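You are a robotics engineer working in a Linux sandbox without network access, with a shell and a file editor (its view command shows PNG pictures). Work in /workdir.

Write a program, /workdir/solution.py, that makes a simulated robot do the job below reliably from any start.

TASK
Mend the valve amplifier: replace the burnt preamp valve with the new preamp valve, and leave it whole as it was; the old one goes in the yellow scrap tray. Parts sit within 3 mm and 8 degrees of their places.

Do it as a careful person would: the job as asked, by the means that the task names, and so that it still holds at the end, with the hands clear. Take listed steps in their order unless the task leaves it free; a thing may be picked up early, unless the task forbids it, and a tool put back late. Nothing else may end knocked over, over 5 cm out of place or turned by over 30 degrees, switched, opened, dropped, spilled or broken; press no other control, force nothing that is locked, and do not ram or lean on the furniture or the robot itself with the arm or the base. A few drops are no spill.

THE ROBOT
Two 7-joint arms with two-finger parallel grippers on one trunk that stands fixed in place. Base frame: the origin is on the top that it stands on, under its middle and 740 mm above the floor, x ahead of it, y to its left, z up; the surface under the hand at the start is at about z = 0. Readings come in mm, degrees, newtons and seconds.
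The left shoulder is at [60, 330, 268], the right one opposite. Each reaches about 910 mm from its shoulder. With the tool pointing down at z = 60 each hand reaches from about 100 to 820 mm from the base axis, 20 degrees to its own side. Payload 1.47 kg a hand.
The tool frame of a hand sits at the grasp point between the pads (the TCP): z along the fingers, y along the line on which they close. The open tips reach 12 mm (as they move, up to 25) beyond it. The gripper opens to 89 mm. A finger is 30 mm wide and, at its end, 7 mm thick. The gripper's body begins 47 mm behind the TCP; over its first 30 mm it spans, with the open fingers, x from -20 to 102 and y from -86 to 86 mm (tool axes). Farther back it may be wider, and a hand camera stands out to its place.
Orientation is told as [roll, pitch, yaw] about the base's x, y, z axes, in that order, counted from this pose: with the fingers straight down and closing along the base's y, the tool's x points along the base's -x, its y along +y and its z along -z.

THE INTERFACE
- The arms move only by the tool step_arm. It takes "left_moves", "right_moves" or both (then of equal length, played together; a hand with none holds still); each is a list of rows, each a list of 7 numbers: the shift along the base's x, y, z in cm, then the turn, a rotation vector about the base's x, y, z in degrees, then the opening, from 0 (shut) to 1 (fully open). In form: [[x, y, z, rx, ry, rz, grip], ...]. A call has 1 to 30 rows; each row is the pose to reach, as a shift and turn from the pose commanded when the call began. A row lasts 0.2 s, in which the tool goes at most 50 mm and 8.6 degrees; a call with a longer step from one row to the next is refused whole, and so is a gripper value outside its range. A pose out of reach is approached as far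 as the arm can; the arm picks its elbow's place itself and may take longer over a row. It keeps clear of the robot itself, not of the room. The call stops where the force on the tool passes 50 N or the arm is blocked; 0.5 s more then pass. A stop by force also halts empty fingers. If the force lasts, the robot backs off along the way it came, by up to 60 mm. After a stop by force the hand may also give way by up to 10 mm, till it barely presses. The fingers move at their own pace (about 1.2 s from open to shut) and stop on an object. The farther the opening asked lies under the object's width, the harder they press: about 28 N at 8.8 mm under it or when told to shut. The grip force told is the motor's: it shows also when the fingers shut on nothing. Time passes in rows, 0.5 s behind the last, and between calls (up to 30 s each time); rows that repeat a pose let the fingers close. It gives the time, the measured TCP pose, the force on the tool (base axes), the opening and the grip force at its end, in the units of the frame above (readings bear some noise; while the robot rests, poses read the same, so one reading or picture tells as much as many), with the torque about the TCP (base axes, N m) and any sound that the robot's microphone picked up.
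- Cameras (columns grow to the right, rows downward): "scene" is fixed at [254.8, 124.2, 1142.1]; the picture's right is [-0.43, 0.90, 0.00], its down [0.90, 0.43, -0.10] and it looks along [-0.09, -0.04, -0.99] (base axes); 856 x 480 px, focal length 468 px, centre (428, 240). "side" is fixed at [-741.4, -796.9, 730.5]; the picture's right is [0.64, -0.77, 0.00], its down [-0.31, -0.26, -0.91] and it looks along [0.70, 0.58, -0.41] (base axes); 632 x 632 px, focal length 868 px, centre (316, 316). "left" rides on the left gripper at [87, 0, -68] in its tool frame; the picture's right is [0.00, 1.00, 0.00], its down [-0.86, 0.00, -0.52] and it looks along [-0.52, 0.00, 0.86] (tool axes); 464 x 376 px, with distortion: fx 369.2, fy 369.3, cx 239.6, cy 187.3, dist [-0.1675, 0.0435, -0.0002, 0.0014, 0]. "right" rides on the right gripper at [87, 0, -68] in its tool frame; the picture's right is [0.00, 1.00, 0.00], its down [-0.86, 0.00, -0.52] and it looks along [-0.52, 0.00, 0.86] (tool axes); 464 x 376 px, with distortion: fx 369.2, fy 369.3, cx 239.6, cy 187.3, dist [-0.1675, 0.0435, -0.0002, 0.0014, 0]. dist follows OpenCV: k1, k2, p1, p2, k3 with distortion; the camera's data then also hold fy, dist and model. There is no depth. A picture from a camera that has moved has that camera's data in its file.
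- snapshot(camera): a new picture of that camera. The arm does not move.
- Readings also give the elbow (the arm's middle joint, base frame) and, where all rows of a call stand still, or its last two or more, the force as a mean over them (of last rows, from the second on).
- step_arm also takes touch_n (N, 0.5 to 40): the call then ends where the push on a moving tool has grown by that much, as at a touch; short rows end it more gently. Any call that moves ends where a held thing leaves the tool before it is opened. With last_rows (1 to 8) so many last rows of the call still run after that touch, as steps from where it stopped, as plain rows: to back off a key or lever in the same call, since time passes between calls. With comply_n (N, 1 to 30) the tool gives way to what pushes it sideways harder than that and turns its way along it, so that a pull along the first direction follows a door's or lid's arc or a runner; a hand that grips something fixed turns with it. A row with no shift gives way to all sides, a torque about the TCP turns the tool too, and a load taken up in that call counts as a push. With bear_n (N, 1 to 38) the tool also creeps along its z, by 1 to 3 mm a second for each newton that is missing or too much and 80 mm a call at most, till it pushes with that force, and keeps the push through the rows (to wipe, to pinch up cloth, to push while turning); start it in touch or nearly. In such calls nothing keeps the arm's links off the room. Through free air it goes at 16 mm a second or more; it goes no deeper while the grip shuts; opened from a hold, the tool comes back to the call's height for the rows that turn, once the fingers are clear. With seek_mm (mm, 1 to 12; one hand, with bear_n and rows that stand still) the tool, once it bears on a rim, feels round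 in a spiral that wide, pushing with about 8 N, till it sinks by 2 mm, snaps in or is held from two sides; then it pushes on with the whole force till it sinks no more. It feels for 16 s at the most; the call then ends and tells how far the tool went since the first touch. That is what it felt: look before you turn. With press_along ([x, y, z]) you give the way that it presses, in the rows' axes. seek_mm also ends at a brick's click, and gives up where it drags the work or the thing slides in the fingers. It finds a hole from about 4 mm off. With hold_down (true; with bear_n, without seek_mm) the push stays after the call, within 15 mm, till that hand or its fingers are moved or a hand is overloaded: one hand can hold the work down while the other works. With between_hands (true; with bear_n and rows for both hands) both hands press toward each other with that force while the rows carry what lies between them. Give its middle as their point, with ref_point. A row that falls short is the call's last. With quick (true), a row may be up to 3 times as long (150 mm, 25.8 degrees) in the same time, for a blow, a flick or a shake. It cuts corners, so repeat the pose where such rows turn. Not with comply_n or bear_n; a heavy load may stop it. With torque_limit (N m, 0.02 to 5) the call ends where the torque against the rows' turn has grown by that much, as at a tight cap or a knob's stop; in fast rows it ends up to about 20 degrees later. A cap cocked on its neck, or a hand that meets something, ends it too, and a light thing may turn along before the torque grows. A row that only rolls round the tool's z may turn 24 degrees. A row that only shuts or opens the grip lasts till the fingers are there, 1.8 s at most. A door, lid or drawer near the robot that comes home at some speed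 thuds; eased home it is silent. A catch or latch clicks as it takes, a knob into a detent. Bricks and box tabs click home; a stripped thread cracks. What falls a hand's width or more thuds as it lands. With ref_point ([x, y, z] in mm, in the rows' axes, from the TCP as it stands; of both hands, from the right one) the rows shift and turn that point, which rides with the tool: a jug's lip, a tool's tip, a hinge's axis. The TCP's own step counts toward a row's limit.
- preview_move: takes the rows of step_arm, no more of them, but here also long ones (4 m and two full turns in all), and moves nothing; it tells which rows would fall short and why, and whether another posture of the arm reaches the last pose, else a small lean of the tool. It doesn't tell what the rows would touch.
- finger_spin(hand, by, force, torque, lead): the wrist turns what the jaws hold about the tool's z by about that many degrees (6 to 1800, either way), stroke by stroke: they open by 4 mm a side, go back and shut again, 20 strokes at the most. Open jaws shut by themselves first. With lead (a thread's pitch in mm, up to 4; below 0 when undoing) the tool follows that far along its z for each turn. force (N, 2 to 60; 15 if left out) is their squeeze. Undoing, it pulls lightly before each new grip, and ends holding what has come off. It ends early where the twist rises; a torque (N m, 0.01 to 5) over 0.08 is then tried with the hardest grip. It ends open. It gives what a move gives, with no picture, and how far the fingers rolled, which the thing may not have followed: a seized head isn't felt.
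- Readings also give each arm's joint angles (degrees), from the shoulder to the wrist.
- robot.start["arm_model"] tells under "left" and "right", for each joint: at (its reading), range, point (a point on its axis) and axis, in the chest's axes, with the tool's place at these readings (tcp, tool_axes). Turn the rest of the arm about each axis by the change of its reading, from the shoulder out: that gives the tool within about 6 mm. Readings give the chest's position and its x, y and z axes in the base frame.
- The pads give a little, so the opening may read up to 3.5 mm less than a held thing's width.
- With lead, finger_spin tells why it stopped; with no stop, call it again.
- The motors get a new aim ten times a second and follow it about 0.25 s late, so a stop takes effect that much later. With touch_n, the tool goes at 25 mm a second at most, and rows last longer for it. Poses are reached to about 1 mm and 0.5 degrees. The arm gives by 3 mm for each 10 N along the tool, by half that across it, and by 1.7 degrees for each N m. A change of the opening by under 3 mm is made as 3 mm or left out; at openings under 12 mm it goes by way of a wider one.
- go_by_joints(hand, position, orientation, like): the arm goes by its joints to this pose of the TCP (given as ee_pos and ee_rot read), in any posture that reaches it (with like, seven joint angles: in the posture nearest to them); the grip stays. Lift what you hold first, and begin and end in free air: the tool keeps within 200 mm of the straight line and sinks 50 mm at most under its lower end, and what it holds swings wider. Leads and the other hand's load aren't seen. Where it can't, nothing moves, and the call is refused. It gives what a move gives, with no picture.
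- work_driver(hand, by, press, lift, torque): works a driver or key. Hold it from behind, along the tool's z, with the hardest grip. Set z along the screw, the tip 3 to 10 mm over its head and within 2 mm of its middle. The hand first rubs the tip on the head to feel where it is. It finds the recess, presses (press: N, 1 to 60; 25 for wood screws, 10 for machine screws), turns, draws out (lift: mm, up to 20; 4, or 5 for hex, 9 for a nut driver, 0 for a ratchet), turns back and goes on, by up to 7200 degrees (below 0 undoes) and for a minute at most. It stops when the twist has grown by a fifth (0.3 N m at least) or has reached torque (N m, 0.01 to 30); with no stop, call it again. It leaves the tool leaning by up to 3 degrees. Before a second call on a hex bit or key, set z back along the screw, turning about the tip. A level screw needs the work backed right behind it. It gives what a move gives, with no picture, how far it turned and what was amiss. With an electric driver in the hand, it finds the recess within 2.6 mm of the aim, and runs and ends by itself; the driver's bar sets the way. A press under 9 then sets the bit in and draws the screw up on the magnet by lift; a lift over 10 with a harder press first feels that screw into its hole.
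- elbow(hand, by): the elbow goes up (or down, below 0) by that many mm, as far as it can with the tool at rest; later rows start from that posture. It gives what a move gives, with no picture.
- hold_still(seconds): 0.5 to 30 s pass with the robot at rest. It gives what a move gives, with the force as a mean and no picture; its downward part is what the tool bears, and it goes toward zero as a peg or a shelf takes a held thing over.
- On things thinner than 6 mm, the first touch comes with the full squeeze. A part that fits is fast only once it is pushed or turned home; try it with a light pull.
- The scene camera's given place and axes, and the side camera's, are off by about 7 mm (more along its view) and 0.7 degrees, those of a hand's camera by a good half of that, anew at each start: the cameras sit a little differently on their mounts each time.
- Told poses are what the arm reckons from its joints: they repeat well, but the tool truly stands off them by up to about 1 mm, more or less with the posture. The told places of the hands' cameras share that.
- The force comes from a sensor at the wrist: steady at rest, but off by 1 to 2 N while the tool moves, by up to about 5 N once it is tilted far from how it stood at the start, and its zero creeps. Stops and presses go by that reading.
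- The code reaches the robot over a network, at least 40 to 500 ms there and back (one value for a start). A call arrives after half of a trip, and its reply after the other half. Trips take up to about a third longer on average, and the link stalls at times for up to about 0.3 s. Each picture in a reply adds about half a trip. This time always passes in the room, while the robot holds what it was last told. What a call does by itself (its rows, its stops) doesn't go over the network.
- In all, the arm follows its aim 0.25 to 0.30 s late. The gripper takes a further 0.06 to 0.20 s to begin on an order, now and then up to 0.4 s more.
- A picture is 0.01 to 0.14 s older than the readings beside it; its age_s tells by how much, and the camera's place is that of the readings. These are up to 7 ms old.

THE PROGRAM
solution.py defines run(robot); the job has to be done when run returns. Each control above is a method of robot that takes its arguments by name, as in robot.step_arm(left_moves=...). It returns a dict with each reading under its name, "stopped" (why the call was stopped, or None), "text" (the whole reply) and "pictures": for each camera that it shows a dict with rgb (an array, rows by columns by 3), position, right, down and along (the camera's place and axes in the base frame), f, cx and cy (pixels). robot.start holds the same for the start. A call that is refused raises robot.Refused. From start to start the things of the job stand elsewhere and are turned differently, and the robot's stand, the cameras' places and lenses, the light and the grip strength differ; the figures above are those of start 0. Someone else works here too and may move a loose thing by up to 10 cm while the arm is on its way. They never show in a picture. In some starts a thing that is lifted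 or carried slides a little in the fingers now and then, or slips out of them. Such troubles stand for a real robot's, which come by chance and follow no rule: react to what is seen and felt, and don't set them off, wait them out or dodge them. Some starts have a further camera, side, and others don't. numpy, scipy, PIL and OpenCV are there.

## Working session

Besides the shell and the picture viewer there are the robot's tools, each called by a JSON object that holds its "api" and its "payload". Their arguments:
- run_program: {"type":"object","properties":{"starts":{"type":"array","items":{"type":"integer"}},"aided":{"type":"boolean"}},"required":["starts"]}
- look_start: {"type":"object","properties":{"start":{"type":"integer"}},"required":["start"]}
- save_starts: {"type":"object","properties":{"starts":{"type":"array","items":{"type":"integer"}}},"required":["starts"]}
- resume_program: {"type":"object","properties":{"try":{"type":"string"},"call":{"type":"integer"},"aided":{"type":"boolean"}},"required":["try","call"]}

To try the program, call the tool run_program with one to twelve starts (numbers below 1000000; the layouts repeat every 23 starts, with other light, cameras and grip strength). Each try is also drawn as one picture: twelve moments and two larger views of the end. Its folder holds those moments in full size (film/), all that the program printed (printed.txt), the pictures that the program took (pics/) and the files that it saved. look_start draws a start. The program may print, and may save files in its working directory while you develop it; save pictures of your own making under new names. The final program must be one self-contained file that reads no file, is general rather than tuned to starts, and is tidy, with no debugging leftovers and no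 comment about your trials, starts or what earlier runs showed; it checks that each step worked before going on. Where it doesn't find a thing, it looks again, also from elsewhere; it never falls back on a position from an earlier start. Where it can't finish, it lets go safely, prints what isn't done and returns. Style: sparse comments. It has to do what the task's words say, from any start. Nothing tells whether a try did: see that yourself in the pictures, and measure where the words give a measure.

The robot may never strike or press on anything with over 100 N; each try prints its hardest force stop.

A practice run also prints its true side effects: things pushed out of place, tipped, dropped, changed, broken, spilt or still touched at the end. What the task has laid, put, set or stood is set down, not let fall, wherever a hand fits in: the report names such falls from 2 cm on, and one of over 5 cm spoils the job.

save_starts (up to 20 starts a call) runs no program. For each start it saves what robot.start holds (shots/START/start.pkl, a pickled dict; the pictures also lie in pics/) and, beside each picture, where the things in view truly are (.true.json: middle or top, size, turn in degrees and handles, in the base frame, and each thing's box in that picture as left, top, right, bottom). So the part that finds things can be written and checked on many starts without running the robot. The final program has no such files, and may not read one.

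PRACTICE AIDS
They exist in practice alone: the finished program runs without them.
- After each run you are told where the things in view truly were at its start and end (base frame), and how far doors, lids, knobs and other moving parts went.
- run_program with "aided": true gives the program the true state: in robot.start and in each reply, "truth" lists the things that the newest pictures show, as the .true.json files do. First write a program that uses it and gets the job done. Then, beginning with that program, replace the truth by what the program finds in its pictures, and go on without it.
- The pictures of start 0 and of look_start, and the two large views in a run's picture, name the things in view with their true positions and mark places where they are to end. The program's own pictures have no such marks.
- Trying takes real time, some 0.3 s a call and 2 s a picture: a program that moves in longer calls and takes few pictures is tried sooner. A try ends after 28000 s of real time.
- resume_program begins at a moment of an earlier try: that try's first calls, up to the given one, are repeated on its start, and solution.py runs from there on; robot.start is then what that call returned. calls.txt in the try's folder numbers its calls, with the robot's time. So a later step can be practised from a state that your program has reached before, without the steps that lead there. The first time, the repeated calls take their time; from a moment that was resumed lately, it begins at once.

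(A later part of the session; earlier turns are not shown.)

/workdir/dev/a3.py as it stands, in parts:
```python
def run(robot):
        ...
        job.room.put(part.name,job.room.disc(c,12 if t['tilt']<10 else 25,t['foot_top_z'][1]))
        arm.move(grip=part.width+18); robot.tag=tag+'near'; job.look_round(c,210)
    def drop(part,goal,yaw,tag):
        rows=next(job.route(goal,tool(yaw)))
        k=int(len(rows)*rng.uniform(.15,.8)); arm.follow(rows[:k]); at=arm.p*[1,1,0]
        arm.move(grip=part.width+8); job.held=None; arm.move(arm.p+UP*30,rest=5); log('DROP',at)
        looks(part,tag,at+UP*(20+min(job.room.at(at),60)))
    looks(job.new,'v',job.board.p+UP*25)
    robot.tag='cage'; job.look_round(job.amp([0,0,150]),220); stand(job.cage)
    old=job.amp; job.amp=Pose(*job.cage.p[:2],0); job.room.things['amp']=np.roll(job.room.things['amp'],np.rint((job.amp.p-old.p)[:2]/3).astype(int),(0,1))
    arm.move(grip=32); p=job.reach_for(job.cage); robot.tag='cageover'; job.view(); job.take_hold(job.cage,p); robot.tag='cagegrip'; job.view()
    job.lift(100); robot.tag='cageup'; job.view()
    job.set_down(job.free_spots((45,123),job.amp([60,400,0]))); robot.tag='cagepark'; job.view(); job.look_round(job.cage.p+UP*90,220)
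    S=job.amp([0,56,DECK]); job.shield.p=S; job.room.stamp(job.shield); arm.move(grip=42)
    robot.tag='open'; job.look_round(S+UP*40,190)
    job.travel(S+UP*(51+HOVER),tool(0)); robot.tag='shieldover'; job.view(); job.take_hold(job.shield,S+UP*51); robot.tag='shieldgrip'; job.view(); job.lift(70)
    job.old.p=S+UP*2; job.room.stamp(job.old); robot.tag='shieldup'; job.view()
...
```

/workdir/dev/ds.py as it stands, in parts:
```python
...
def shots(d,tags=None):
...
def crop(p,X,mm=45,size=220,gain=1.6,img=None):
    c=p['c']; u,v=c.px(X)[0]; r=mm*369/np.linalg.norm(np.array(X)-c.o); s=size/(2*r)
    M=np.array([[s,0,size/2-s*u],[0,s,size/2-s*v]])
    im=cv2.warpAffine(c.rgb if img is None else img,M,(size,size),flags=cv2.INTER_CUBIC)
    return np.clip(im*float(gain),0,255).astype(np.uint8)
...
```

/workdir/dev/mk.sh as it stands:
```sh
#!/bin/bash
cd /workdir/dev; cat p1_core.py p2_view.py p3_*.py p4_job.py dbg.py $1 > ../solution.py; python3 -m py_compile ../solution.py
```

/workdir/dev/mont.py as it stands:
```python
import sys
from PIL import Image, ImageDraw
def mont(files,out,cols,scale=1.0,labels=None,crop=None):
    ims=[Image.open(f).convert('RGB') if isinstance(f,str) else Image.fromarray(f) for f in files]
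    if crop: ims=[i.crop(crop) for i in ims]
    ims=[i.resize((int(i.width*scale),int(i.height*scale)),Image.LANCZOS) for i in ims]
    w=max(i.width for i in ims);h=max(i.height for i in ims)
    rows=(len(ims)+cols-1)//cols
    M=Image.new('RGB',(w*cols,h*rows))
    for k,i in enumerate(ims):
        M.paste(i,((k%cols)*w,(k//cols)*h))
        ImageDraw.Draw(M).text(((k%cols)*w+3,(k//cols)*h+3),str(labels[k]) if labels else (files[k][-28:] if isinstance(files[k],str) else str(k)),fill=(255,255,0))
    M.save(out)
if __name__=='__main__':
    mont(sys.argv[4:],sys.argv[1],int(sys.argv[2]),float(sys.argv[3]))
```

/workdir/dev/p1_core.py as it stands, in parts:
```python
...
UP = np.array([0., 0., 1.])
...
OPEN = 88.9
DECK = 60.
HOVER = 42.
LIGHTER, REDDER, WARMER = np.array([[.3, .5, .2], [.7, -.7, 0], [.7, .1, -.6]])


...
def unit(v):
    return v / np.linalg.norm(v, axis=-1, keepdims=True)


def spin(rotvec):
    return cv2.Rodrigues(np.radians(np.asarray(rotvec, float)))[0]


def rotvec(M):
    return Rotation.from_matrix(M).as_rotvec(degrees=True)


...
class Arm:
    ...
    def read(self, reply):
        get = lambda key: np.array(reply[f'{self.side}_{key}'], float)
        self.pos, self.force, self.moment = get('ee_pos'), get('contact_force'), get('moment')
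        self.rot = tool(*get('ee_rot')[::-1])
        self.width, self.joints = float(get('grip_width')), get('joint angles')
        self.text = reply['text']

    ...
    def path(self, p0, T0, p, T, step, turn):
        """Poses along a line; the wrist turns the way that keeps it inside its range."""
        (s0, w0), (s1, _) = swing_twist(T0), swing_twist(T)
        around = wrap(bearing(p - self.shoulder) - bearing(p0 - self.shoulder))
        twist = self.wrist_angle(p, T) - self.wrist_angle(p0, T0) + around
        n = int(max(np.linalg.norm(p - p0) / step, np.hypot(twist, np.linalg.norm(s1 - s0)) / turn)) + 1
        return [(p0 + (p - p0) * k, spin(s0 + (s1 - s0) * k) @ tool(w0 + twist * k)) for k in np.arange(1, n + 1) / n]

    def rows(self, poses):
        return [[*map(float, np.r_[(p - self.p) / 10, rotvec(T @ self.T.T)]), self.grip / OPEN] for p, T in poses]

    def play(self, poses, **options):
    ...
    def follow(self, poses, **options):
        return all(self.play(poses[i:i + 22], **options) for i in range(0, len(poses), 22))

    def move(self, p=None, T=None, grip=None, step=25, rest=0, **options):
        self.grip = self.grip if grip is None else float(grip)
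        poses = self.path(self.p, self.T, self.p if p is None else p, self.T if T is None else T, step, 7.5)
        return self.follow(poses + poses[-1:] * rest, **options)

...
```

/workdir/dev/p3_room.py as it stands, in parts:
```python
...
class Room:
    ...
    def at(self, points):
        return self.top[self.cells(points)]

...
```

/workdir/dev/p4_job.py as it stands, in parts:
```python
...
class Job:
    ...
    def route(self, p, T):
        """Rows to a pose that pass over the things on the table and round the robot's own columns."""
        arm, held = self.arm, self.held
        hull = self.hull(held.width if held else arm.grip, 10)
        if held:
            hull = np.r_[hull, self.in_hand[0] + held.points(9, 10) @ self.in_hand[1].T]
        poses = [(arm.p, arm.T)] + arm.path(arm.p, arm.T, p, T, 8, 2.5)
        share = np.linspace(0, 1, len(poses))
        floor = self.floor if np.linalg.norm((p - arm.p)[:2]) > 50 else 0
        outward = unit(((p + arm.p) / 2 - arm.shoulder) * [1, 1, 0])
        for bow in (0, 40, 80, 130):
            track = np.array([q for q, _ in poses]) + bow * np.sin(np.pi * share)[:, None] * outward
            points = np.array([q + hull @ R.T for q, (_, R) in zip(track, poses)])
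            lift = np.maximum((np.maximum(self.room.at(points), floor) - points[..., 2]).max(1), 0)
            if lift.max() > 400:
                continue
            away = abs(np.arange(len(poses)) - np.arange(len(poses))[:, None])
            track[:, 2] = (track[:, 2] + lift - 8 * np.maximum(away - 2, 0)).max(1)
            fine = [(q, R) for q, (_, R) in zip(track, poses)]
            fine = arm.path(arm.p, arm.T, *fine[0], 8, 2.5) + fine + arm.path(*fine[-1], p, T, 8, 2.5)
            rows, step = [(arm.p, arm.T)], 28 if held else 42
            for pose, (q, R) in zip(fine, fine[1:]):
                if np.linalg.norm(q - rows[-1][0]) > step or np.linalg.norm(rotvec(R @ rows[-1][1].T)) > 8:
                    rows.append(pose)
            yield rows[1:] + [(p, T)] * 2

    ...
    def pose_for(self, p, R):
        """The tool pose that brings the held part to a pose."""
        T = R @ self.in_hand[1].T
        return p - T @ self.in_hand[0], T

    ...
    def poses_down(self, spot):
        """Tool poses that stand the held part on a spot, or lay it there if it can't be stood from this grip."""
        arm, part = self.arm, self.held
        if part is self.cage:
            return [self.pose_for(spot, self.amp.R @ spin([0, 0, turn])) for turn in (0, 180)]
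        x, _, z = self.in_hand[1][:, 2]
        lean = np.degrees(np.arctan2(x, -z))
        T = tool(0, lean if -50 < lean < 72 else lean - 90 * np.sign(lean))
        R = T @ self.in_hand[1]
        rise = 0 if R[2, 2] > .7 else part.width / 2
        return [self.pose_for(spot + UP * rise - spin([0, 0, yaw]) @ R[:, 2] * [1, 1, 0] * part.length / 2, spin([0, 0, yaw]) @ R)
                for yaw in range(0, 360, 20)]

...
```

View /workdir/runs/012_start0/film.png

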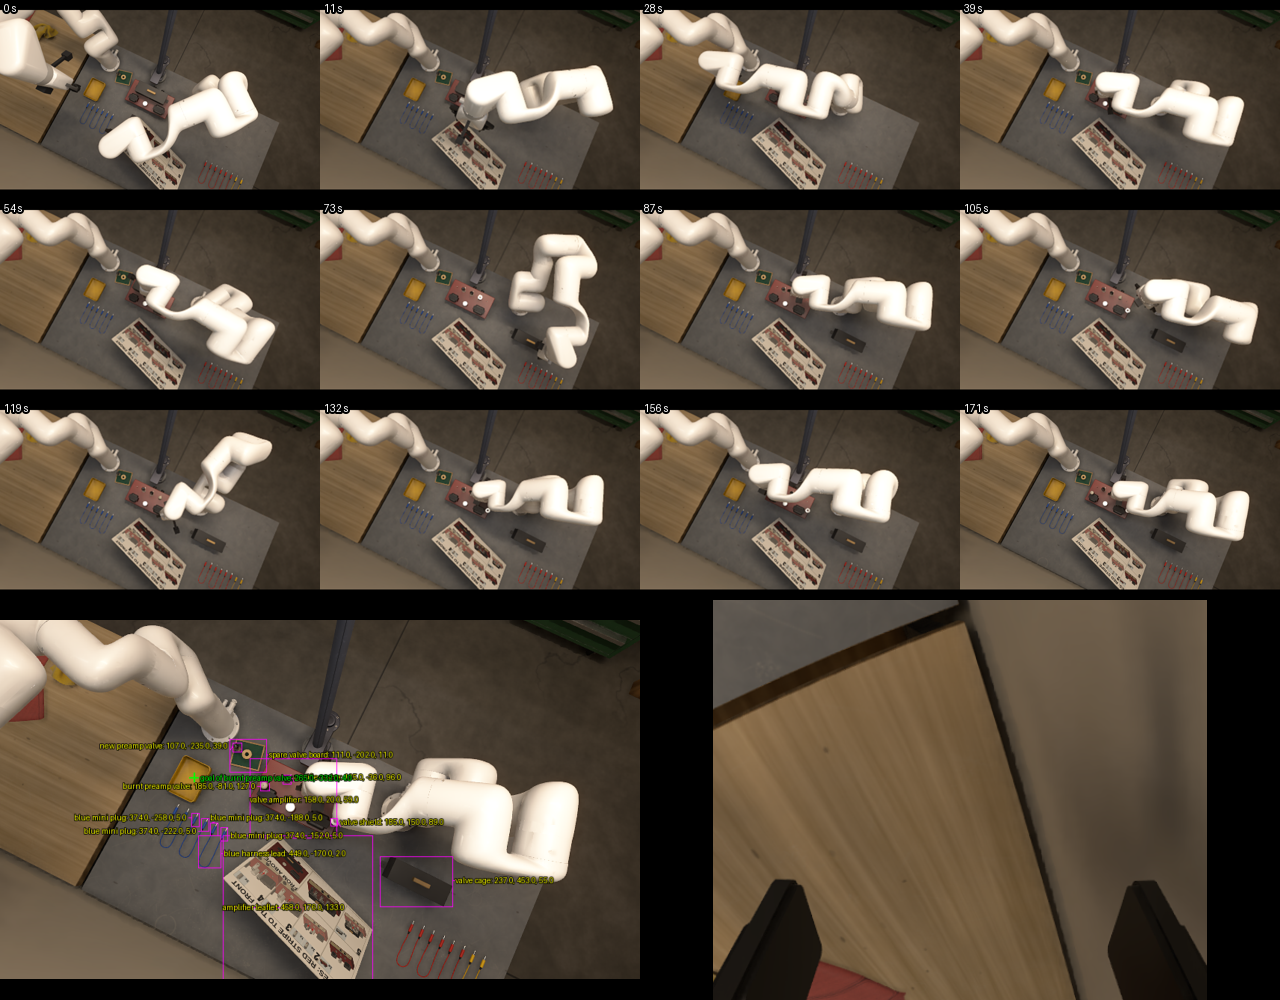

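```bash
cd /workdir/dev; python3 - <<'E'
s=open('p1_core.py').read()
s=s.replace('''        return [[*map(float, np.r_[(p - self.p) / 10, rotvec(T @ self.T.T)]), self.grip / OPEN] for p, T in poses]
''','''        rows, last = [], np.zeros(3)
        for p, T in poses:
            turn = rotvec(T @ self.T.T)
            last = turn - 360 * unit(turn) if np.linalg.norm(turn - last) > 200 else turn
            rows.append([*map(float, np.r_[(p - self.p) / 10, last]), self.grip / OPEN])
        return rows
''')
open('p1_core.py','w').write(s)
s=open('p4_job.py').read()
s=s.replace("return [self.pose_for(spot, self.amp.R @ spin([0, 0, turn])) for turn in (0, 180)]","return [self.pose_for(spot, self.amp.R)]")
open('p4_job.py','w').write(s)
s=open('a3.py').read()
s=s.replace('''arm.follow(rows[:k]); at=arm.p*[1,1,0]
        arm.move(grip=part.width+8); job.held=None;''','''arm.follow(rows[:k]); at=arm.p*[1,1,0]
        arm.move(arm.p+UP*12,spin(np.r_[rng.normal(0,14,2),0])@arm.T)
        arm.move(grip=part.width+8); job.held=None;''')
s=s.replace("k=int(len(rows)*rng.uniform(.15,.8))","k=int(len(rows)*rng.uniform(.25,.9))")
open('a3.py','w').write(s)
E
./mk.sh a3.py
```

```text
(no output)
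```

{"api": "run_program", "payload": {"starts": [23,2,5,6,8,9,11,12], "aided": true}}

```text
start 23: the program ran to its end; ended at 243 s after 188 calls; force stops 0; side effects: none; picture: runs/013_start23/film.png
truly, at the start (base frame, mm): new preamp valve middle [107.0, -235.0, 39.0], turned -140.0 degrees; power valve middle [135.0, 20.0, 100.0], turned -90.0 degrees; rectifier valve middle [135.0, -36.0, 96.0], turned -90.0 degrees; valve shield middle [135.0, 76.0, 89.0], turned -90.0 degrees; valve cage middle [135.0, 20.0, 115.0], turned -90.0 degrees; yellow scrap tray top [265.0, -332.0, 4.0], turned 90.0 degrees; amplifier leaflet middle [458.0, 176.0, 133.0], turned -109.0 degrees; yellow scrap tray middle [265.0, -332.0, 13.0], turned -90.0 degrees; blue mini plug middle [374.0, -258.0, 5.0], turned 90.0 degrees; blue mini plug middle [374.0, -292.0, 5.0], turned 90.0 degrees; blue mini plug middle [374.0, -222.0, 5.0], turned 90.0 degrees; blue mini plug middle [374.0, -328.0, 5.0], turned 90.0 degrees; blue mini plug middle [374.0, -188.0, 5.0], turned 90.0 degrees; blue mini plug middle [374.0, -152.0, 5.0], turned 90.0 degrees
truly, at the end (base frame, mm): new preamp valve middle [-57.0, -90.0, 11.0], turned -25.0 degrees; power valve middle [135.0, 20.0, 100.0], turned -90.0 degrees; rectifier valve middle [135.0, -36.0, 96.0], turned -90.0 degrees; valve shield middle [354.0, 252.0, 13.0], turned 23.0 degrees; valve cage middle [237.0, 452.0, 55.0], turned -90.0 degrees; burnt preamp valve middle [159.0, -134.0, 11.0], turned -98.0 degrees; yellow scrap tray top [265.0, -332.0, 4.0], turned 90.0 degrees; spare valve board middle [111.0, -202.0, 11.0], turned -77.0 degrees; valve amplifier middle [158.0, 20.0, 59.0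], turned -90.0 degrees; yellow scrap tray middle [265.0, -332.0, 13.0], turned -90.0 degrees; blue mini plug middle [374.0, -152.0, 5.0], turned 90.0 degrees; blue mini plug middle [374.0, -188.0, 5.0], turned 90.0 degrees; blue mini plug middle [374.0, -222.0, 5.0], turned 90.0 degrees; blue mini plug middle [374.0, -258.0, 5.0], turned 90.0 degrees; blue mini plug middle [374.0, -292.0, 5.0], turned 90.0 degrees

start 2: the program ran to its end; ended at 283 s after 186 calls; force stops 0; side effects: am burnt was dropped, not set down; picture: runs/013_start2/film.png
truly, at the start (base frame, mm): new preamp valve middle [115.0, -221.0, 39.0], turned 76.0 degrees; valve cage middle [135.0, 70.0, 115.0], turned -90.0 degrees; yellow scrap tray top [265.0, -282.0, 4.0], turned 90.0 degrees; amplifier leaflet middle [466.0, 230.0, 133.0], turned -84.0 degrees; blue mini plug middle [374.0, -208.0, 5.0], turned 90.0 degrees; blue mini plug middle [374.0, -172.0, 5.0], turned 90.0 degrees; blue mini plug middle [374.0, -242.0, 5.0], turned 90.0 degrees; blue mini plug middle [374.0, -138.0, 5.0], turned 90.0 degrees; blue mini plug middle [374.0, -278.0, 5.0], turned 90.0 degrees; blue mini plug middle [374.0, -102.0, 5.0], turned 90.0 degrees; yellow scrap tray middle [265.0, -282.0, 13.0], turned -90.0 degrees; blue harness lead middle [449.0, -189.0, 2.0]; blue harness lead middle [449.0, -259.0, 2.0]; blue harness lead middle [449.0, -119.0, 2.0]; valve amplifier middle [158.0, 70.0, 59.0], turned -90.0 degrees; spare valve board middle [127.0, -186.0, 11.0], turned -105.0 degrees
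truly, at the end (base frame, mm): new preamp valve middle [189.0, 82.0, 71.0], turned 141.0 degrees; power valve middle [135.0, 70.0, 100.0], turned -90.0 degrees; rectifier valve middle [135.0, 14.0, 96.0], turned -90.0 degrees; valve shield middle [255.0, 244.0, 13.0], turned -53.0 degrees; valve cage middle [210.0, 486.0, 55.0], turned -90.0 degrees; burnt preamp valve middle [224.0, -167.0, 11.0], turned -19.0 degrees; yellow scrap tray top [265.0, -282.0, 4.0], turned 90.0 degrees; valve amplifier middle [158.0, 70.0, 59.0], turned -90.0 degrees; blue mini plug middle [374.0, -102.0, 5.0], turned 90.0 degrees; spare valve board middle [127.0, -186.0, 11.0], turned -105.0 degrees; blue mini plug middle [374.0, -138.0, 5.0], turned 90.0 degrees; amplifier leaflet middle [466.0, 230.0, 133.0], turned -84.0 degrees; blue mini plug middle [374.0, -172.0, 5.0], turned 90.0 degrees; blue harness lead middle [449.0, -119.0, 2.0]; blue mini plug middle [374.0, -208.0, 5.0], turned 90.0 degrees; yellow scrap tray middle [265.0, -282.0, 13.0], turned -90.0 degrees

start 5: the program ran to its end; ended at 169 s after 119 calls; force stops 0; side effects: am burnt was dropped, not set down; picture: runs/013_start5/film.png
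truly, at the start (base frame, mm): new preamp valve middle [112.0, -139.0, 24.0], turned 14.0 degrees; power valve middle [135.0, 20.0, 100.0], turned -90.0 degrees; rectifier valve middle [135.0, -36.0, 96.0], turned -90.0 degrees; valve shield middle [135.0, 76.0, 89.0], turned -90.0 degrees; valve cage middle [135.0, 20.0, 115.0], turned -90.0 degrees; yellow scrap tray top [265.0, -332.0, 4.0], turned 90.0 degrees; amplifier leaflet middle [443.0, 118.0, 133.0], turned -92.0 degrees; valve amplifier middle [158.0, 20.0, 59.0], turned -90.0 degrees; blue mini plug middle [374.0, -152.0, 5.0], turned 90.0 degrees; blue harness lead middle [449.0, -169.0, 2.0]; blue mini plug middle [374.0, -188.0, 5.0], turned 90.0 degrees; blue mini plug middle [374.0, -222.0, 5.0], turned 90.0 degrees; blue mini plug middle [374.0, -258.0, 5.0], turned 90.0 degrees; blue mini plug middle [374.0, -292.0, 5.0], turned 90.0 degrees; yellow scrap tray middle [265.0, -332.0, 13.0], turned -90.0 degrees; blue mini plug middle [374.0, -328.0, 5.0], turned 90.0 degrees
truly, at the end (base frame, mm): new preamp valve middle [112.0, -139.0, 24.0], turned 14.0 degrees; power valve middle [135.0, 20.0, 100.0], turned -90.0 degrees; rectifier valve middle [135.0, -36.0, 96.0], turned -90.0 degrees; valve shield middle [241.0, 229.0, 13.0], turned -24.0 degrees; valve cage middle [237.0, 454.0, 55.0], turned -90.0 degrees; burnt preamp valve middle [227.0, -221.0, 11.0], turned -14.0 degrees; yellow scrap tray top [265.0, -332.0, 4.0], turned 90.0 degrees; yellow scrap tray middle [265.0, -332.0, 13.0], turned -90.0 degrees; spare valve board middle [88.0, -213.0, 11.0], turned -89.0 degrees; blue mini plug middle [374.0, -188.0, 5.0], turned 90.0 degrees; blue mini plug middle [374.0, -222.0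, 5.0], turned 90.0 degrees; blue mini plug middle [374.0, -152.0, 5.0], turned 90.0 degrees; blue mini plug middle [374.0, -258.0, 5.0], turned 90.0 degrees; blue mini plug middle [374.0, -292.0, 5.0], turned 90.0 degrees; blue mini plug middle [374.0, -328.0, 5.0], turned 90.0 degrees; valve amplifier middle [158.0, 20.0, 59.0], turned -90.0 degrees

start 6: the program ran to its end; ended at 219 s after 162 calls; force stops 0; side effects: am burnt was dropped, not set down; picture: runs/013_start6/film.png
truly, at the start (base frame, mm): new preamp valve middle [83.0, -166.0, 39.0], turned -61.0 degrees; valve cage middle [135.0, 70.0, 115.0], turned -90.0 degrees; yellow scrap tray top [265.0, -282.0, 4.0], turned 90.0 degrees; amplifier leaflet middle [457.0, 176.0, 133.0], turned -93.0 degrees; blue mini plug middle [374.0, -102.0, 5.0], turned 90.0 degrees; blue mini plug middle [374.0, -138.0, 5.0], turned 90.0 degrees; blue mini plug middle [374.0, -172.0, 5.0], turned 90.0 degrees; blue harness lead middle [449.0, -120.0, 2.0]; blue mini plug middle [374.0, -208.0, 5.0], turned 90.0 degrees; blue harness lead middle [449.0, -190.0, 2.0]; blue mini plug middle [374.0, -242.0, 5.0], turned 90.0 degrees; blue mini plug middle [374.0, -278.0, 5.0], turned 90.0 degrees; blue harness lead middle [449.0, -260.0, 2.0]; yellow scrap tray middle [265.0, -282.0, 13.0], turned -90.0 degrees; valve amplifier middle [158.0, 70.0, 59.0], turned -90.0 degrees; spare valve board middle [110.0, -146.0, 11.0], turned -102.0 degrees
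truly, at the end (base frame, mm): new preamp valve middle [109.0, -60.0, 87.0], turned -134.0 degrees; power valve middle [135.0, 70.0, 100.0], turned -90.0 degrees; rectifier valve middle [135.0, 14.0, 96.0], turned -90.0 degrees; valve cage middle [210.0, 486.0, 55.0], turned -90.0 degrees; yellow scrap tray top [265.0, -282.0, 4.0], turned 90.0 degrees; spare valve board middle [110.0, -146.0, 11.0], turned -102.0 degrees; valve amplifier middle [158.0, 70.0, 59.0], turned -90.0 degrees; blue mini plug middle [374.0, -102.0, 5.0], turned 90.0 degrees; yellow scrap tray middle [265.0, -282.0, 13.0], turned -90.0 degrees; blue mini plug middle [374.0, -138.0, 5.0], turned 90.0 degrees; blue mini plug middle [374.0, -172.0, 5.0], turned 90.0 degrees; blue mini plug middle [374.0, -208.0, 5.0], turned 90.0 degrees; blue mini plug middle [374.0, -242.0, 5.0], turned 90.0 degrees; blue mini plug middle [374.0, -278.0, 5.0], turned 90.0 degrees; blue harness lead middle [449.0, -120.0, 2.0]; blue harness lead middle [449.0, -190.0, 2.0]

start 8: the program ran to its end; ended at 221 s after 180 calls; force stops 0; side effects: am burnt was dropped, not set down; picture: runs/013_start8/film.png
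truly, at the start (base frame, mm): new preamp valve middle [145.0, -181.0, 39.0], turned 73.0 degrees; power valve middle [135.0, 20.0, 100.0], turned -90.0 degrees; rectifier valve middle [135.0, -36.0, 96.0], turned -90.0 degrees; valve shield middle [135.0, 76.0, 89.0], turned -90.0 degrees; valve cage middle [135.0, 20.0, 115.0], turned -90.0 degrees; yellow scrap tray top [265.0, -332.0, 4.0], turned 90.0 degrees; amplifier leaflet middle [449.0, 138.0, 133.0], turned -91.0 degrees; valve amplifier middle [158.0, 20.0, 59.0], turned -90.0 degrees; blue mini plug middle [374.0, -152.0, 5.0], turned 90.0 degrees; blue mini plug middle [374.0, -292.0, 5.0], turned 90.0 degrees; blue mini plug middle [374.0, -258.0, 5.0], turned 90.0 degrees; blue mini plug middle [374.0, -328.0, 5.0], turned 90.0 degrees; blue harness lead middle [449.0, -169.0, 2.0]; blue mini plug middle [374.0, -222.0, 5.0], turned 90.0 degrees; blue mini plug middle [374.0, -188.0, 5.0], turned 90.0 degrees; yellow scrap tray middle [265.0, -332.0, 13.0], turned -90.0 degrees
truly, at the end (base frame, mm): new preamp valve middle [229.0, -25.0, 70.0], turned -96.0 degrees; power valve middle [135.0, 20.0, 100.0], turned -90.0 degrees; rectifier valve middle [135.0, -36.0, 96.0], turned -90.0 degrees; valve shield middle [234.0, 250.0, 13.0], turned -19.0 degrees; valve cage middle [237.0, 453.0, 55.0], turned -90.0 degrees; burnt preamp valve middle [213.0, -159.0, 11.0], turned 44.0 degrees; yellow scrap tray top [265.0, -332.0, 4.0], turned 90.0 degrees; valve amplifier middle [158.0, 20.0, 59.0], turned -90.0 degrees; blue mini plug middle [374.0, -152.0, 5.0], turned 90.0 degrees; blue mini plug middle [374.0, -188.0, 5.0], turned 90.0 degrees; spare valve board middle [106.0, -206.0, 11.0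], turned -91.0 degrees; blue mini plug middle [374.0, -222.0, 5.0], turned 90.0 degrees; amplifier leaflet middle [449.0, 138.0, 133.0], turned -91.0 degrees; blue harness lead middle [449.0, -169.0, 2.0]; blue mini plug middle [374.0, -258.0, 5.0], turned 90.0 degrees; blue mini plug middle [374.0, -292.0, 5.0], turned 90.0 degrees

start 9: the program ran to its end; ended at 196 s after 162 calls; force stops 0; side effects: am burnt was dropped, not set down; picture: runs/013_start9/film.png
truly, at the start (base frame, mm): new preamp valve middle [69.0, -158.0, 39.0], turned 141.0 degrees; power valve middle [135.0, 20.0, 100.0], turned -90.0 degrees; rectifier valve middle [135.0, -36.0, 96.0], turned -90.0 degrees; valve shield middle [135.0, 76.0, 89.0], turned -90.0 degrees; valve cage middle [135.0, 20.0, 115.0], turned -90.0 degrees; yellow scrap tray top [265.0, -332.0, 4.0], turned 90.0 degrees; amplifier leaflet middle [462.0, 165.0, 133.0], turned -102.0 degrees; valve amplifier middle [158.0, 20.0, 59.0], turned -90.0 degrees; blue mini plug middle [374.0, -222.0, 5.0], turned 90.0 degrees; blue mini plug middle [374.0, -188.0, 5.0], turned 90.0 degrees; blue mini plug middle [374.0, -258.0, 5.0], turned 90.0 degrees; blue mini plug middle [374.0, -152.0, 5.0], turned 90.0 degrees; blue mini plug middle [374.0, -292.0, 5.0], turned 90.0 degrees
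truly, at the end (base frame, mm): new preamp valve middle [37.0, -127.0, 11.0], turned -68.0 degrees; power valve middle [135.0, 20.0, 100.0], turned -90.0 degrees; rectifier valve middle [135.0, -36.0, 96.0], turned -90.0 degrees; valve shield middle [264.0, 249.0, 29.0], turned -30.0 degrees; valve cage middle [237.0, 453.0, 55.0], turned -90.0 degrees; burnt preamp valve middle [185.0, -186.0, 11.0], turned 99.0 degrees; yellow scrap tray top [265.0, -332.0, 4.0], turned 90.0 degrees; valve amplifier middle [158.0, 20.0, 59.0], turned -90.0 degrees; spare valve board middle [95.0, -199.0, 11.0], turned -93.0 degrees; blue mini plug middle [374.0, -152.0, 5.0], turned 90.0 degrees; blue mini plug middle [374.0, -188.0, 5.0], turned 90.0 degrees; yellow scrap tray middle [265.0, -332.0, 13.0], turned -90.0 degrees; blue mini plug middle [374.0, -222.0, 5.0], turned 90.0 degrees; blue mini plug middle [374.0, -258.0, 5.0], turned 90.0 degrees; blue mini plug middle [374.0, -292.0, 5.0], turned 90.0 degrees; blue harness lead middle [449.0, -170.0, 2.0]

start 11: the program crashed; ended at 194 s after 128 calls; force stops 0; side effects: am burnt was dropped, not set down; picture: runs/013_start11/film.png
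truly, at the start (base frame, mm): new preamp valve middle [159.0, -254.0, 39.0], turned 90.0 degrees; power valve middle [135.0, 20.0, 100.0], turned -90.0 degrees; rectifier valve middle [135.0, -36.0, 96.0], turned -90.0 degrees; valve shield middle [135.0, 76.0, 89.0], turned -90.0 degrees; valve cage middle [135.0, 20.0, 115.0], turned -90.0 degrees; yellow scrap tray top [265.0, -332.0, 4.0], turned 90.0 degrees; amplifier leaflet middle [451.0, 173.0, 133.0], turned -104.0 degrees; blue mini plug middle [374.0, -222.0, 5.0], turned 90.0 degrees; blue mini plug middle [374.0, -258.0, 5.0], turned 90.0 degrees; blue mini plug middle [374.0, -188.0, 5.0], turned 90.0 degrees; valve amplifier middle [158.0, 20.0, 59.0], turned -90.0 degrees; blue mini plug middle [374.0, -292.0, 5.0], turned 90.0 degrees; blue mini plug middle [374.0, -152.0, 5.0], turned 90.0 degrees; yellow scrap tray middle [265.0, -332.0, 13.0], turned -90.0 degrees; blue mini plug middle [374.0, -328.0, 5.0], turned 90.0 degrees; blue harness lead middle [449.0, -239.0, 2.0]
truly, at the end (base frame, mm): new preamp valve middle [159.0, -254.0, 39.0], turned 90.0 degrees; power valve middle [135.0, 20.0, 100.0], turned -90.0 degrees; rectifier valve middle [135.0, -36.0, 96.0], turned -90.0 degrees; valve shield middle [145.0, 278.0, 13.0], turned -131.0 degrees; valve cage middle [237.0, 453.0, 55.0], turned -90.0 degrees; burnt preamp valve middle [277.0, -304.0, 15.0], turned 81.0 degrees; yellow scrap tray top [265.0, -332.0, 4.0], turned 90.0 degrees; yellow scrap tray middle [265.0, -332.0, 13.0], turned -90.0 degrees; blue mini plug middle [374.0, -292.0, 5.0], turned 90.0 degrees; blue mini plug middle [374.0, -258.0, 5.0], turned 90.0 degrees; blue mini plug middle [374.0, -328.0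, 5.0], turned 90.0 degrees; spare valve board middle [124.0, -209.0, 11.0], turned -83.0 degrees; blue mini plug middle [374.0, -188.0, 5.0], turned 90.0 degrees; blue mini plug middle [374.0, -152.0, 5.0], turned 90.0 degrees; blue harness lead middle [449.0, -309.0, 2.0]; blue harness lead middle [449.0, -239.0, 2.0]
Traceback (most recent call last):
  File "solution.py", line 778, in run
    stand(job.new); arm.move(grip=39); p=job.reach_for(job.new); robot.tag='newover'; job.view(); job.take_hold(job.new,p); job.lift(30); robot.tag='newup'; job.view()
                                         ~~~~~~~~~~~~~^^^^^^^^^
  File "solution.py", line 628, in reach_for
    raise Trouble(f'the {part.name} is out of reach')
<run_path>.Trouble: the new valve is out of reach

start 12: the program ran to its end; ended at 242 s after 181 calls; force stops 0; side effects: am burnt was dropped, not set down; picture: runs/013_start12/film.png
truly, at the start (base frame, mm): new preamp valve middle [143.0, -159.0, 27.0], turned 72.0 degrees; power valve middle [135.0, 20.0, 100.0], turned -90.0 degrees; rectifier valve middle [135.0, -36.0, 96.0], turned -90.0 degrees; valve shield middle [135.0, 76.0, 89.0], turned -90.0 degrees; valve cage middle [135.0, 20.0, 115.0], turned -90.0 degrees; yellow scrap tray top [265.0, -332.0, 4.0], turned 90.0 degrees; amplifier leaflet middle [447.0, 134.0, 133.0], turned -90.0 degrees; valve amplifier middle [158.0, 20.0, 59.0], turned -90.0 degrees; blue mini plug middle [374.0, -258.0, 5.0], turned 90.0 degrees; blue mini plug middle [374.0, -222.0, 5.0], turned 90.0 degrees; blue mini plug middle [374.0, -292.0, 5.0], turned 90.0 degrees; blue mini plug middle [374.0, -188.0, 5.0], turned 90.0 degrees; yellow scrap tray middle [265.0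, -332.0, 13.0], turned -90.0 degrees
truly, at the end (base frame, mm): new preamp valve middle [158.0, -3.0, 71.0], turned -105.0 degrees; power valve middle [135.0, 20.0, 100.0], turned -90.0 degrees; rectifier valve middle [135.0, -36.0, 96.0], turned -90.0 degrees; valve shield middle [264.0, 249.0, 29.0], turned -30.0 degrees; valve cage middle [237.0, 452.0, 55.0], turned -90.0 degrees; burnt preamp valve middle [198.0, -220.0, 11.0], turned -48.0 degrees; yellow scrap tray top [265.0, -332.0, 4.0], turned 90.0 degrees; valve amplifier middle [158.0, 20.0, 59.0], turned -90.0 degrees; spare valve board middle [88.0, -187.0, 11.0], turned -88.0 degrees; blue mini plug middle [374.0, -152.0, 5.0], turned 90.0 degrees; blue mini plug middle [374.0, -188.0, 5.0], turned 90.0 degrees; amplifier leaflet middle [447.0, 134.0, 133.0], turned -90.0 degrees; blue mini plug middle [374.0, -222.0, 5.0], turned 90.0 degrees; blue mini plug middle [374.0, -258.0, 5.0], turned 90.0 degrees; blue harness lead middle [449.0, -170.0, 2.0]; yellow scrap tray middle [265.0, -332.0, 13.0], turned -90.0 degrees
```

```bash
cd /workdir; tail -12 runs/013_start11/log.txt | cut -c1-330; grep -h "DROP\|TRUE" runs/01[23]*/log.txt | cut -c1-170 | sed -e "s/'size.*'yaw/yaw/" -e "s/{'name'://"; grep -c preview runs/013*/log.txt; grep -h "stopped\|out of reach" runs/013*/log.txt | grep -v "changed by as much" | cut -c1-100,190-400 | head -20
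```

```text
119 step l t 173.1 [135.2, 75.8, 110.1] [-0.2, -0.2, 0.0] F [-0.3, -1.0, 0.4] M [0.01, -0.04, 0.0] w 21.2 J [97, -34, -27, 166, -21, 47, -90]  
120 step l t 176.1 [134.4, 76.2, 149.9] [-0.2, -0.2, 0.0] F [-0.6, 0.0, -0.4] M [0.0, -0.09, -0.01] w 21.2 J [97, -40, -24, 162, -18, 56, -90]  ['heard: pop']
121 step l t 180.8 [252.8, -291.3, 122.7] [0.3, -0.1, 80.2] F [-0.2, -0.1, 0.0] M [0.01, -0.04, 0.0] w 21.2 J [90, 44, -26, 74, 20, 66, -37]  
122 step l t 182.4 [252.8, -291.2, 135.5] [-21.9, 5.1, 79.3] F [0.1, -0.6, -0.2] M [0.08, 0.0, 0.02] w 21.2 J [108, 37, -38, 95, 5, 40, -24]  
123 step l t 183.9 [252.8, -291.2, 135.0] [-21.9, 5.1, 79.3] F [0.2, -0.3, -0.1] M [0.04, 0.02, 0.0] w 28.8 J [108, 37, -38, 94, 5, 40, -24]  
124 step l t 186.1 [252.9, -291.1, 165.0] [-21.9, 5.1, 79.3] F [-0.1, -0.4, -0.3] M [0.05, -0.02, 0.02] w 28.8 J [109, 35, -40, 93, 5, 44, -25]  
DROP [ 252.6  -291.05    0.  ]
125 step l t 187.8 [253.0, -291.1, 165.0] [-21.9, 5.1, 79.3] F [-0.2, -0.2, -0.4] M [0.03, -0.04, 0.01] w 60.1 J [109, 35, -40, 93, 5, 44, -25]  
126 elbo l t 189.4 [253.0, -291.1, 165.3] [-21.9, 5.1, 79.3] F [-0.3, 0.0, -0.2] M [0.0, -0.05, 0.0] w 60.1 J [85, 29, -10, 93, -18, 46, -10] {'by': 120} ['left hand out of reach, approached as far as the arm can: row 1']
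TRUE {'name': 'burnt preamp valve', 'centre': [277.0, -304.0, 15.0], 'size': [21.0, 21.0, 54.0], 'yaw': 81.0, 'tilt': 90, 'foot_top_z': [1.0, 28.0]}
127 step l t 191.4 [253.0, -291.0, 164.8] [-21.8, 5.1, 79.3] F [0.0, -0.2, 0.0] M [0.03, 0.01, 0.0] w 38.9 J [85, 29, -10, 93, -18, 46, -10]  
128 step l t 194.2 [253.0, -291.0, 164.8] [-21.8, 5.1, 79.3] F [-0.3, -0.3, -0.3] M [0.04, -0.05, 0.02] w 38.9 J [85, 29, -10, 93, -18, 46, -10]  
TRUE  'new preamp valve', 'centre': [107.0, -235.0, 39.0], yaw': -140.0, 'tilt': 0, 'foot_top_z': [12.0, 66.0]}
DROP [185.62 148.75   0.  ]
TRUE  'valve shield', 'centre': [185.0, 150.0, 89.0], yaw': -68.0, 'tilt': 0, 'foot_top_z': [60.0, 117.0]}
DROP [185.4  -80.16   0.  ]
TRUE  'burnt preamp valve', 'centre': [185.0, -81.0, 127.0], yaw': -56.0, 'tilt': 0, 'foot_top_z': [100.0, 154.0]}
TRUE  'new preamp valve', 'centre': [142.0, -214.0, 27.0], yaw': 44.0, 'tilt': 0, 'foot_top_z': [0.0, 54.0]}
DROP [250.   248.67   0.  ]
TRUE  'valve shield', 'centre': [249.0, 249.0, 29.0], yaw': -39.0, 'tilt': 0, 'foot_top_z': [0.0, 57.0]}
DROP [161.28  42.89   0.  ]
TRUE  'burnt preamp valve', 'centre': [160.0, 43.0, 87.0], yaw': -72.0, 'tilt': 0, 'foot_top_z': [60.0, 114.0]}
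DROP [137.86 -13.09   0.  ]
TRUE  'new preamp valve', 'centre': [98.0, -85.0, 11.0], yaw': -108.0, 'tilt': 90, 'foot_top_z': [-4.0, 25.0]}
TRUE  'new preamp valve', 'centre': [159.0, -254.0, 39.0], yaw': 90.0, 'tilt': 0, 'foot_top_z': [12.0, 66.0]}
DROP [198.28 166.94   0.  ]
TRUE  'valve shield', 'centre': [145.0, 278.0, 13.0], yaw': -131.0, 'tilt': 90, 'foot_top_z': [-5.0, 31.0]}
DROP [ 252.6  -291.05    0.  ]
TRUE  'burnt preamp valve', 'centre': [277.0, -304.0, 15.0], yaw': 81.0, 'tilt': 90, 'foot_top_z': [1.0, 28.0]}
TRUE  'new preamp valve', 'centre': [143.0, -159.0, 27.0], yaw': 72.0, 'tilt': 0, 'foot_top_z': [0.0, 54.0]}
TRUE  'valve shield', 'centre': [264.0, 249.0, 29.0], yaw': -30.0, 'tilt': 0, 'foot_top_z': [0.0, 57.0]}
DROP [ 225.   -194.67    0.  ]
TRUE  'burnt preamp valve', 'centre': [198.0, -220.0, 11.0], yaw': -48.0, 'tilt': 90, 'foot_top_z': [-3.0, 24.0]}
DROP [137.6   -0.51   0.  ]
TRUE  'new preamp valve', 'centre': [158.0, -3.0, 71.0], yaw': -105.0, 'tilt': 90, 'foot_top_z': [59.0, 82.0]}
TRUE  'new preamp valve', 'centre': [115.0, -221.0, 39.0], yaw': 76.0, 'tilt': 0, 'foot_top_z': [12.0, 66.0]}
DROP [225. 222.   0.]
TRUE  'valve shield', 'centre': [255.0, 244.0, 13.0], yaw': -53.0, 'tilt': 90, 'foot_top_z': [-3.0, 29.0]}
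DROP [203.44 -85.56   0.  ]
TRUE  'burnt preamp valve', 'centre': [224.0, -167.0, 11.0], yaw': -19.0, 'tilt': 90, 'foot_top_z': [-2.0, 23.0]}
DROP [133.62  99.47   0.  ]
TRUE  'new preamp valve', 'centre': [189.0, 82.0, 71.0], yaw': 141.0, 'tilt': 90, 'foot_top_z': [57.0, 85.0]}
TRUE  'new preamp valve', 'centre': [107.0, -235.0, 39.0], yaw': -140.0, 'tilt': 0, 'foot_top_z': [12.0, 66.0]}
DROP [185.62 148.75   0.  ]
TRUE  'valve shield', 'centre': [354.0, 252.0, 13.0], yaw': 23.0, 'tilt': 90, 'foot_top_z': [-5.0, 31.0]}
DROP [ 216.6  -176.84    0.  ]
TRUE  'burnt preamp valve', 'centre': [159.0, -134.0, 11.0], yaw': -98.0, 'tilt': 90, 'foot_top_z': [-3.0, 24.0]}
DROP [124.46 -58.93   0.  ]
TRUE  'new preamp valve', 'centre': [-57.0, -90.0, 11.0], yaw': -25.0, 'tilt': 90, 'foot_top_z': [-4.0, 25.0]}
TRUE  'new preamp valve', 'centre': [112.0, -139.0, 24.0], yaw': 14.0, 'tilt': 42, 'foot_top_z': [-5.0, 52.0]}
DROP [253.12 245.75   0.  ]
TRUE  'valve shield', 'centre': [241.0, 229.0, 13.0], yaw': -24.0, 'tilt': 90, 'foot_top_z': [0.0, 27.0]}
DROP [ 223.39 -204.24    0.  ]
TRUE  'burnt preamp valve', 'centre': [227.0, -221.0, 11.0], yaw': -14.0, 'tilt': 90, 'foot_top_z': [-4.0, 25.0]}
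TRUE  'new preamp valve', 'centre': [83.0, -166.0, 39.0], yaw': -61.0, 'tilt': 0, 'foot_top_z': [12.0, 66.0]}
DROP [260.   259.33   0.  ]
TRUE  'valve shield', 'centre': [244.0, 265.0, 29.0], yaw': -35.0, 'tilt': 0, 'foot_top_z': [0.0, 57.0]}
DROP [ 247.91 -215.24    0.  ]
TRUE  'burnt preamp valve', 'centre': [256.0, -176.0, 11.0], yaw': -9.0, 'tilt': 90, 'foot_top_z': [-1.0, 22.0]}
DROP [102.75 -55.11   0.  ]
TRUE  'new preamp valve', 'centre': [109.0, -60.0, 87.0], yaw': -134.0, 'tilt': 0, 'foot_top_z': [60.0, 114.0]}
TRUE  'new preamp valve', 'centre': [145.0, -181.0, 39.0], yaw': 73.0, 'tilt': 0, 'foot_top_z': [12.0, 66.0]}
DROP [240.47 227.56   0.  ]
TRUE  'valve shield', 'centre': [234.0, 250.0, 13.0], yaw': -19.0, 'tilt': 90, 'foot_top_z': [-5.0, 31.0]}
DROP [ 201.89 -134.52    0.  ]
TRUE  'burnt preamp valve', 'centre': [213.0, -159.0, 11.0], yaw': 44.0, 'tilt': 90, 'foot_top_z': [-3.0, 24.0]}
DROP [138.95 -25.6    0.  ]
TRUE  'new preamp valve', 'centre': [229.0, -25.0, 70.0], yaw': -96.0, 'tilt': 91, 'foot_top_z': [57.0, 84.0]}
TRUE  'new preamp valve', 'centre': [69.0, -158.0, 39.0], yaw': 141.0, 'tilt': 0, 'foot_top_z': [12.0, 66.0]}
TRUE  'valve shield', 'centre': [264.0, 249.0, 29.0], yaw': -30.0, 'tilt': 0, 'foot_top_z': [0.0, 57.0]}
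DROP [ 213.83 -173.94    0.  ]
TRUE  'burnt preamp valve', 'centre': [185.0, -186.0, 11.0], yaw': 99.0, 'tilt': 90, 'foot_top_z': [-1.0, 22.0]}
DROP [ 89.31 -86.     0.  ]
TRUE  'new preamp valve', 'centre': [37.0, -127.0, 11.0], yaw': -68.0, 'tilt': 90, 'foot_top_z': [-1.0, 22.0]}
runs/013_start11/log.txt:28
runs/013_start12/log.txt:42
runs/013_start2/log.txt:41
runs/013_start23/log.txt:46
runs/013_start5/log.txt:24
runs/013_start6/log.txt:34
runs/013_start8/log.txt:42
runs/013_start9/log.txt:35
60 elbo l t 88.4 [193.9, 477.8, 231.6] [0.2, -0.3, 80.0] F [0.0, -0.4, -0.1] M [0.07, 0.01, 0.0] w 2as far as the arm can: row 1']
75 elbo l t 107.9 [129.7, 63.6, 201.1] [0.0, -0.1, 75.1] F [-0.4, -0.8, 0.1] M [0.12, -0.05, 0.0] w far as the arm can: row 1']
109 elbo l t 157.9 [190.1, 249.1, 110.6] [-0.2, 0.0, 149.7] F [-0.3, -0.9, 0.2] M [0.1, -0.04, -0.01hed as far as the arm can: row 1']
126 elbo l t 189.4 [253.0, -291.1, 165.3] [-21.9, 5.1, 79.3] F [-0.3, 0.0, -0.2] M [0.0, -0.05, 0.0]d as far as the arm can: row 1']
55 elbo l t 77.0 [236.8, 452.8, 158.3] [0.1, 0.0, 90.0] F [0.0, 0.2, 0.1] M [-0.04, 0.01, 0.01] w 25s far as the arm can: row 1']
73 elbo l t 96.5 [134.7, 63.6, 204.5] [0.1, -0.2, 75.0] F [0.1, 0.2, 0.4] M [-0.03, 0.02, 0.0] w 41.ar as the arm can: row 1']
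48 elbo l t 72.7 [134.9, 70.5, 276.0] [-0.1, -0.1, 90.1] F [0.1, -0.1, -3.0] M [0.01, 0.01, 0.0] w 1s far as the arm can: row 1']
70 elbo l t 103.6 [140.6, 124.3, 190.7] [-0.1, 0.1, 165.2] F [-0.1, 0.0, -0.1] M [-0.01, -0.01, 0.0] as far as the arm can: row 1']
131 elbo l t 198.8 [243.2, -155.9, 240.6] [0.0, 0.1, 119.9] F [-0.2, 0.0, -0.2] M [-0.02, -0.04, 0.0d as far as the arm can: row 1']
135 elbo l t 204.3 [239.9, -162.8, 119.3] [-0.2, 0.1, -165.1] F [-0.3, 0.0, 0.2] M [-0.01, -0.06, 0.ed as far as the arm can: row 1']
166 elbo l t 259.9 [133.5, 100.3, 238.9] [11.8, 10.4, 18.5] F [-0.5, 0.1, -0.5] M [-0.03, -0.06, 0.0ched as far as the arm can: row 1']
180 elbo l t 276.2 [202.0, 142.4, 178.9] [0.2, 0.1, -10.1] F [-0.3, -0.1, 0.0] M [0.0, -0.05, 0.0] w as far as the arm can: row 1']
62 elbo l t 75.7 [190.7, 478.0, 237.8] [0.1, 0.0, 80.0] F [-0.1, 0.4, -0.1] M [-0.05, -0.01, 0.0] w ed as far as the arm can: row 1']
77 elbo l t 92.3 [127.1, 63.6, 202.8] [0.1, -0.1, 75.1] F [0.4, 0.2, 0.1] M [-0.03, 0.05, 0.0] w 41.ar as the arm can: row 1']
185 elbo l t 238.3 [-67.4, -112.2, 130.9] [0.1, -0.2, 75.0] F [0.3, 0.0, 0.0] M [-0.01, 0.03, 0.01] as far as the arm can: row 1']
100 elbo l t 136.8 [254.4, 236.0, 121.0] [0.1, 0.0, -150.2] F [0.0, 0.1, 0.5] M [-0.02, 0.0, 0.0] w  far as the arm can: row 1']
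66 elbo l t 86.9 [146.0, 123.9, 201.3] [0.0, -0.2, 165.1] F [-0.5, -0.1, -0.3] M [0.02, -0.07, 0.01]s far as the arm can: row 1']
86 elbo l t 114.7 [260.2, 259.6, 173.8] [9.7, 6.2, 55.9] F [-0.2, -0.3, -0.1] M [0.05, -0.01, 0.0] w as far as the arm can: row 1']
100 elbo l t 129.5 [258.3, 280.6, 147.9] [0.1, -0.2, -134.8] F [-0.3, -0.4, 0.0] M [0.06, -0.04, 0.0s far as the arm can: row 1']
148 elbo l t 193.8 [157.3, 131.1, 163.7] [0.1, 0.0, 14.8] F [-0.3, -0.1, 0.0] M [0.02, -0.03, 0.01] ed as far as the arm can: row 1']
```

```bash
cd /workdir; python3 - <<'E'
import sys; sys.path.insert(0,'dev')
from ds import *
N={'v':'new preamp valve','d':'new preamp valve','s':'valve shield','o':'burnt preamp valve'}
ims=[];lab=[]
for k in 'sod':
  for d in sorted(glob.glob('runs/01[23]_*')):
    d=d.split('/')[1]
    S=[p for p in shots(d) if p['tag']==k+'near']
    for p in S[::2]:
        t=p['t'].get(N[k])
        if not t: continue
        ims.append(crop(p,t['centre'],42,150,1.5)); lab.append(f"{d[9:]}{k} y{t['yaw']:.0f} t{t['tilt']}")
mont(ims,'/tmp/a.png',12,1,lab)
E
```

```text
(no output)
```

View /tmp/a.png

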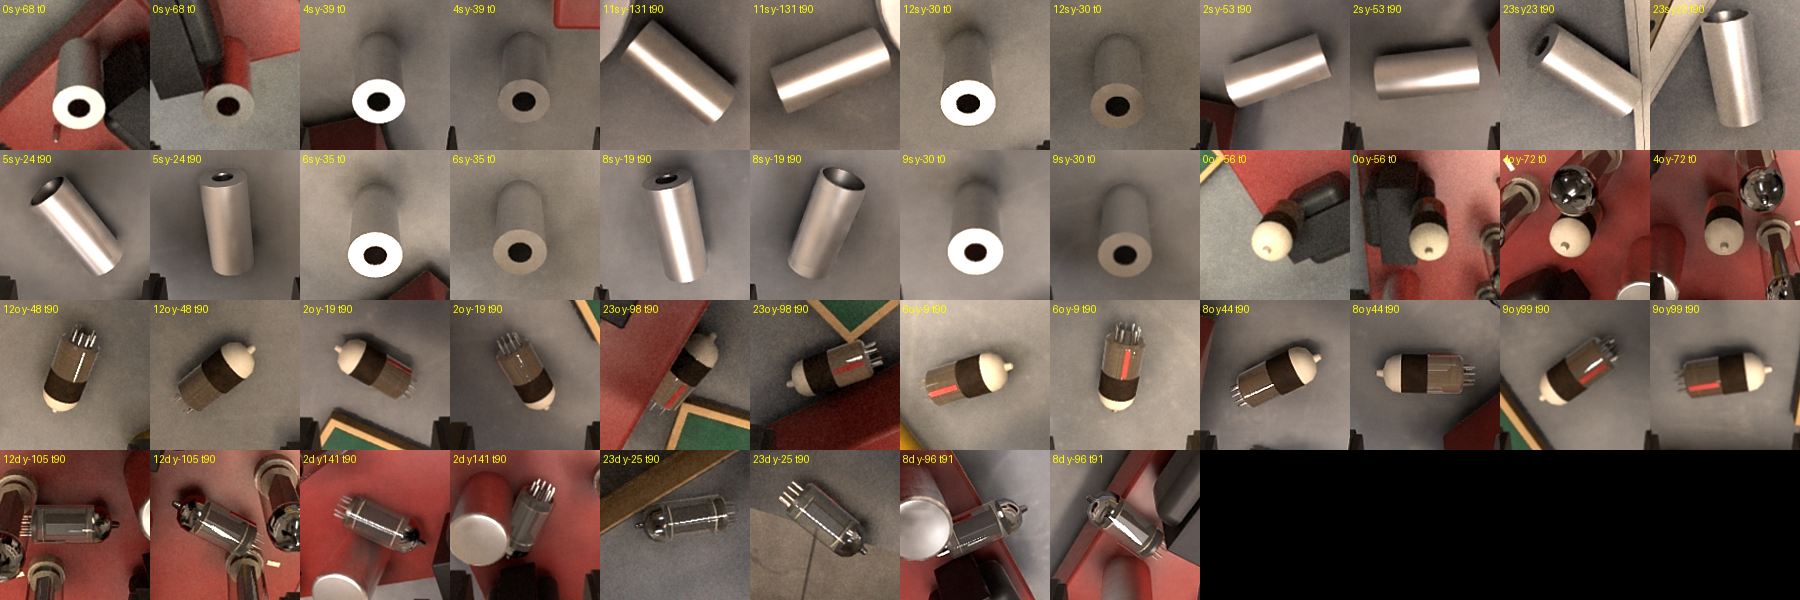

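```bash
cd /workdir/dev; python3 - <<'E'
s=open('p4_job.py').read()
a=s.index('        outward = unit(((p + arm.p)'); b=s.index('            away = abs(')
s=s[:a]+'''        outward = unit(((p + arm.p) / 2 - arm.shoulder) * [1, 1, 0])
        tracks = []
        for bow in (0, 40, 80, 130, -40):
            track = np.array([q for q, _ in poses]) + bow * np.sin(np.pi * share)[:, None] * outward
            points = np.array([q + hull @ R.T for q, (_, R) in zip(track, poses)])
            heights = self.room.at(points)
            column = heights > TALL
            lift = np.maximum((np.maximum(heights * ~column, floor) - points[..., 2]).max(1), 0)
            tracks.append((column.sum() / 5 + abs(bow) / 4 + lift.max(), track, lift))
        for _, track, lift in sorted(tracks, key=lambda option: option[0])[:2]:
'''+s[b:]
open('p4_job.py','w').write(s)
s=open('p1_core.py').read()
s=s.replace("HOVER = 42.\n","HOVER = 42.\nTALL = 800.\n")
open('p1_core.py','w').write(s)
s=open('a3.py').read()
s=s.replace("    robot.tag='cage';","    if QUICK: return\n    robot.tag='cage';")
open('a3.py','w').write(s)
E
echo "QUICK=True" > q.py; ./mk.sh "a3.py q.py"
```

```text
(no output)
```

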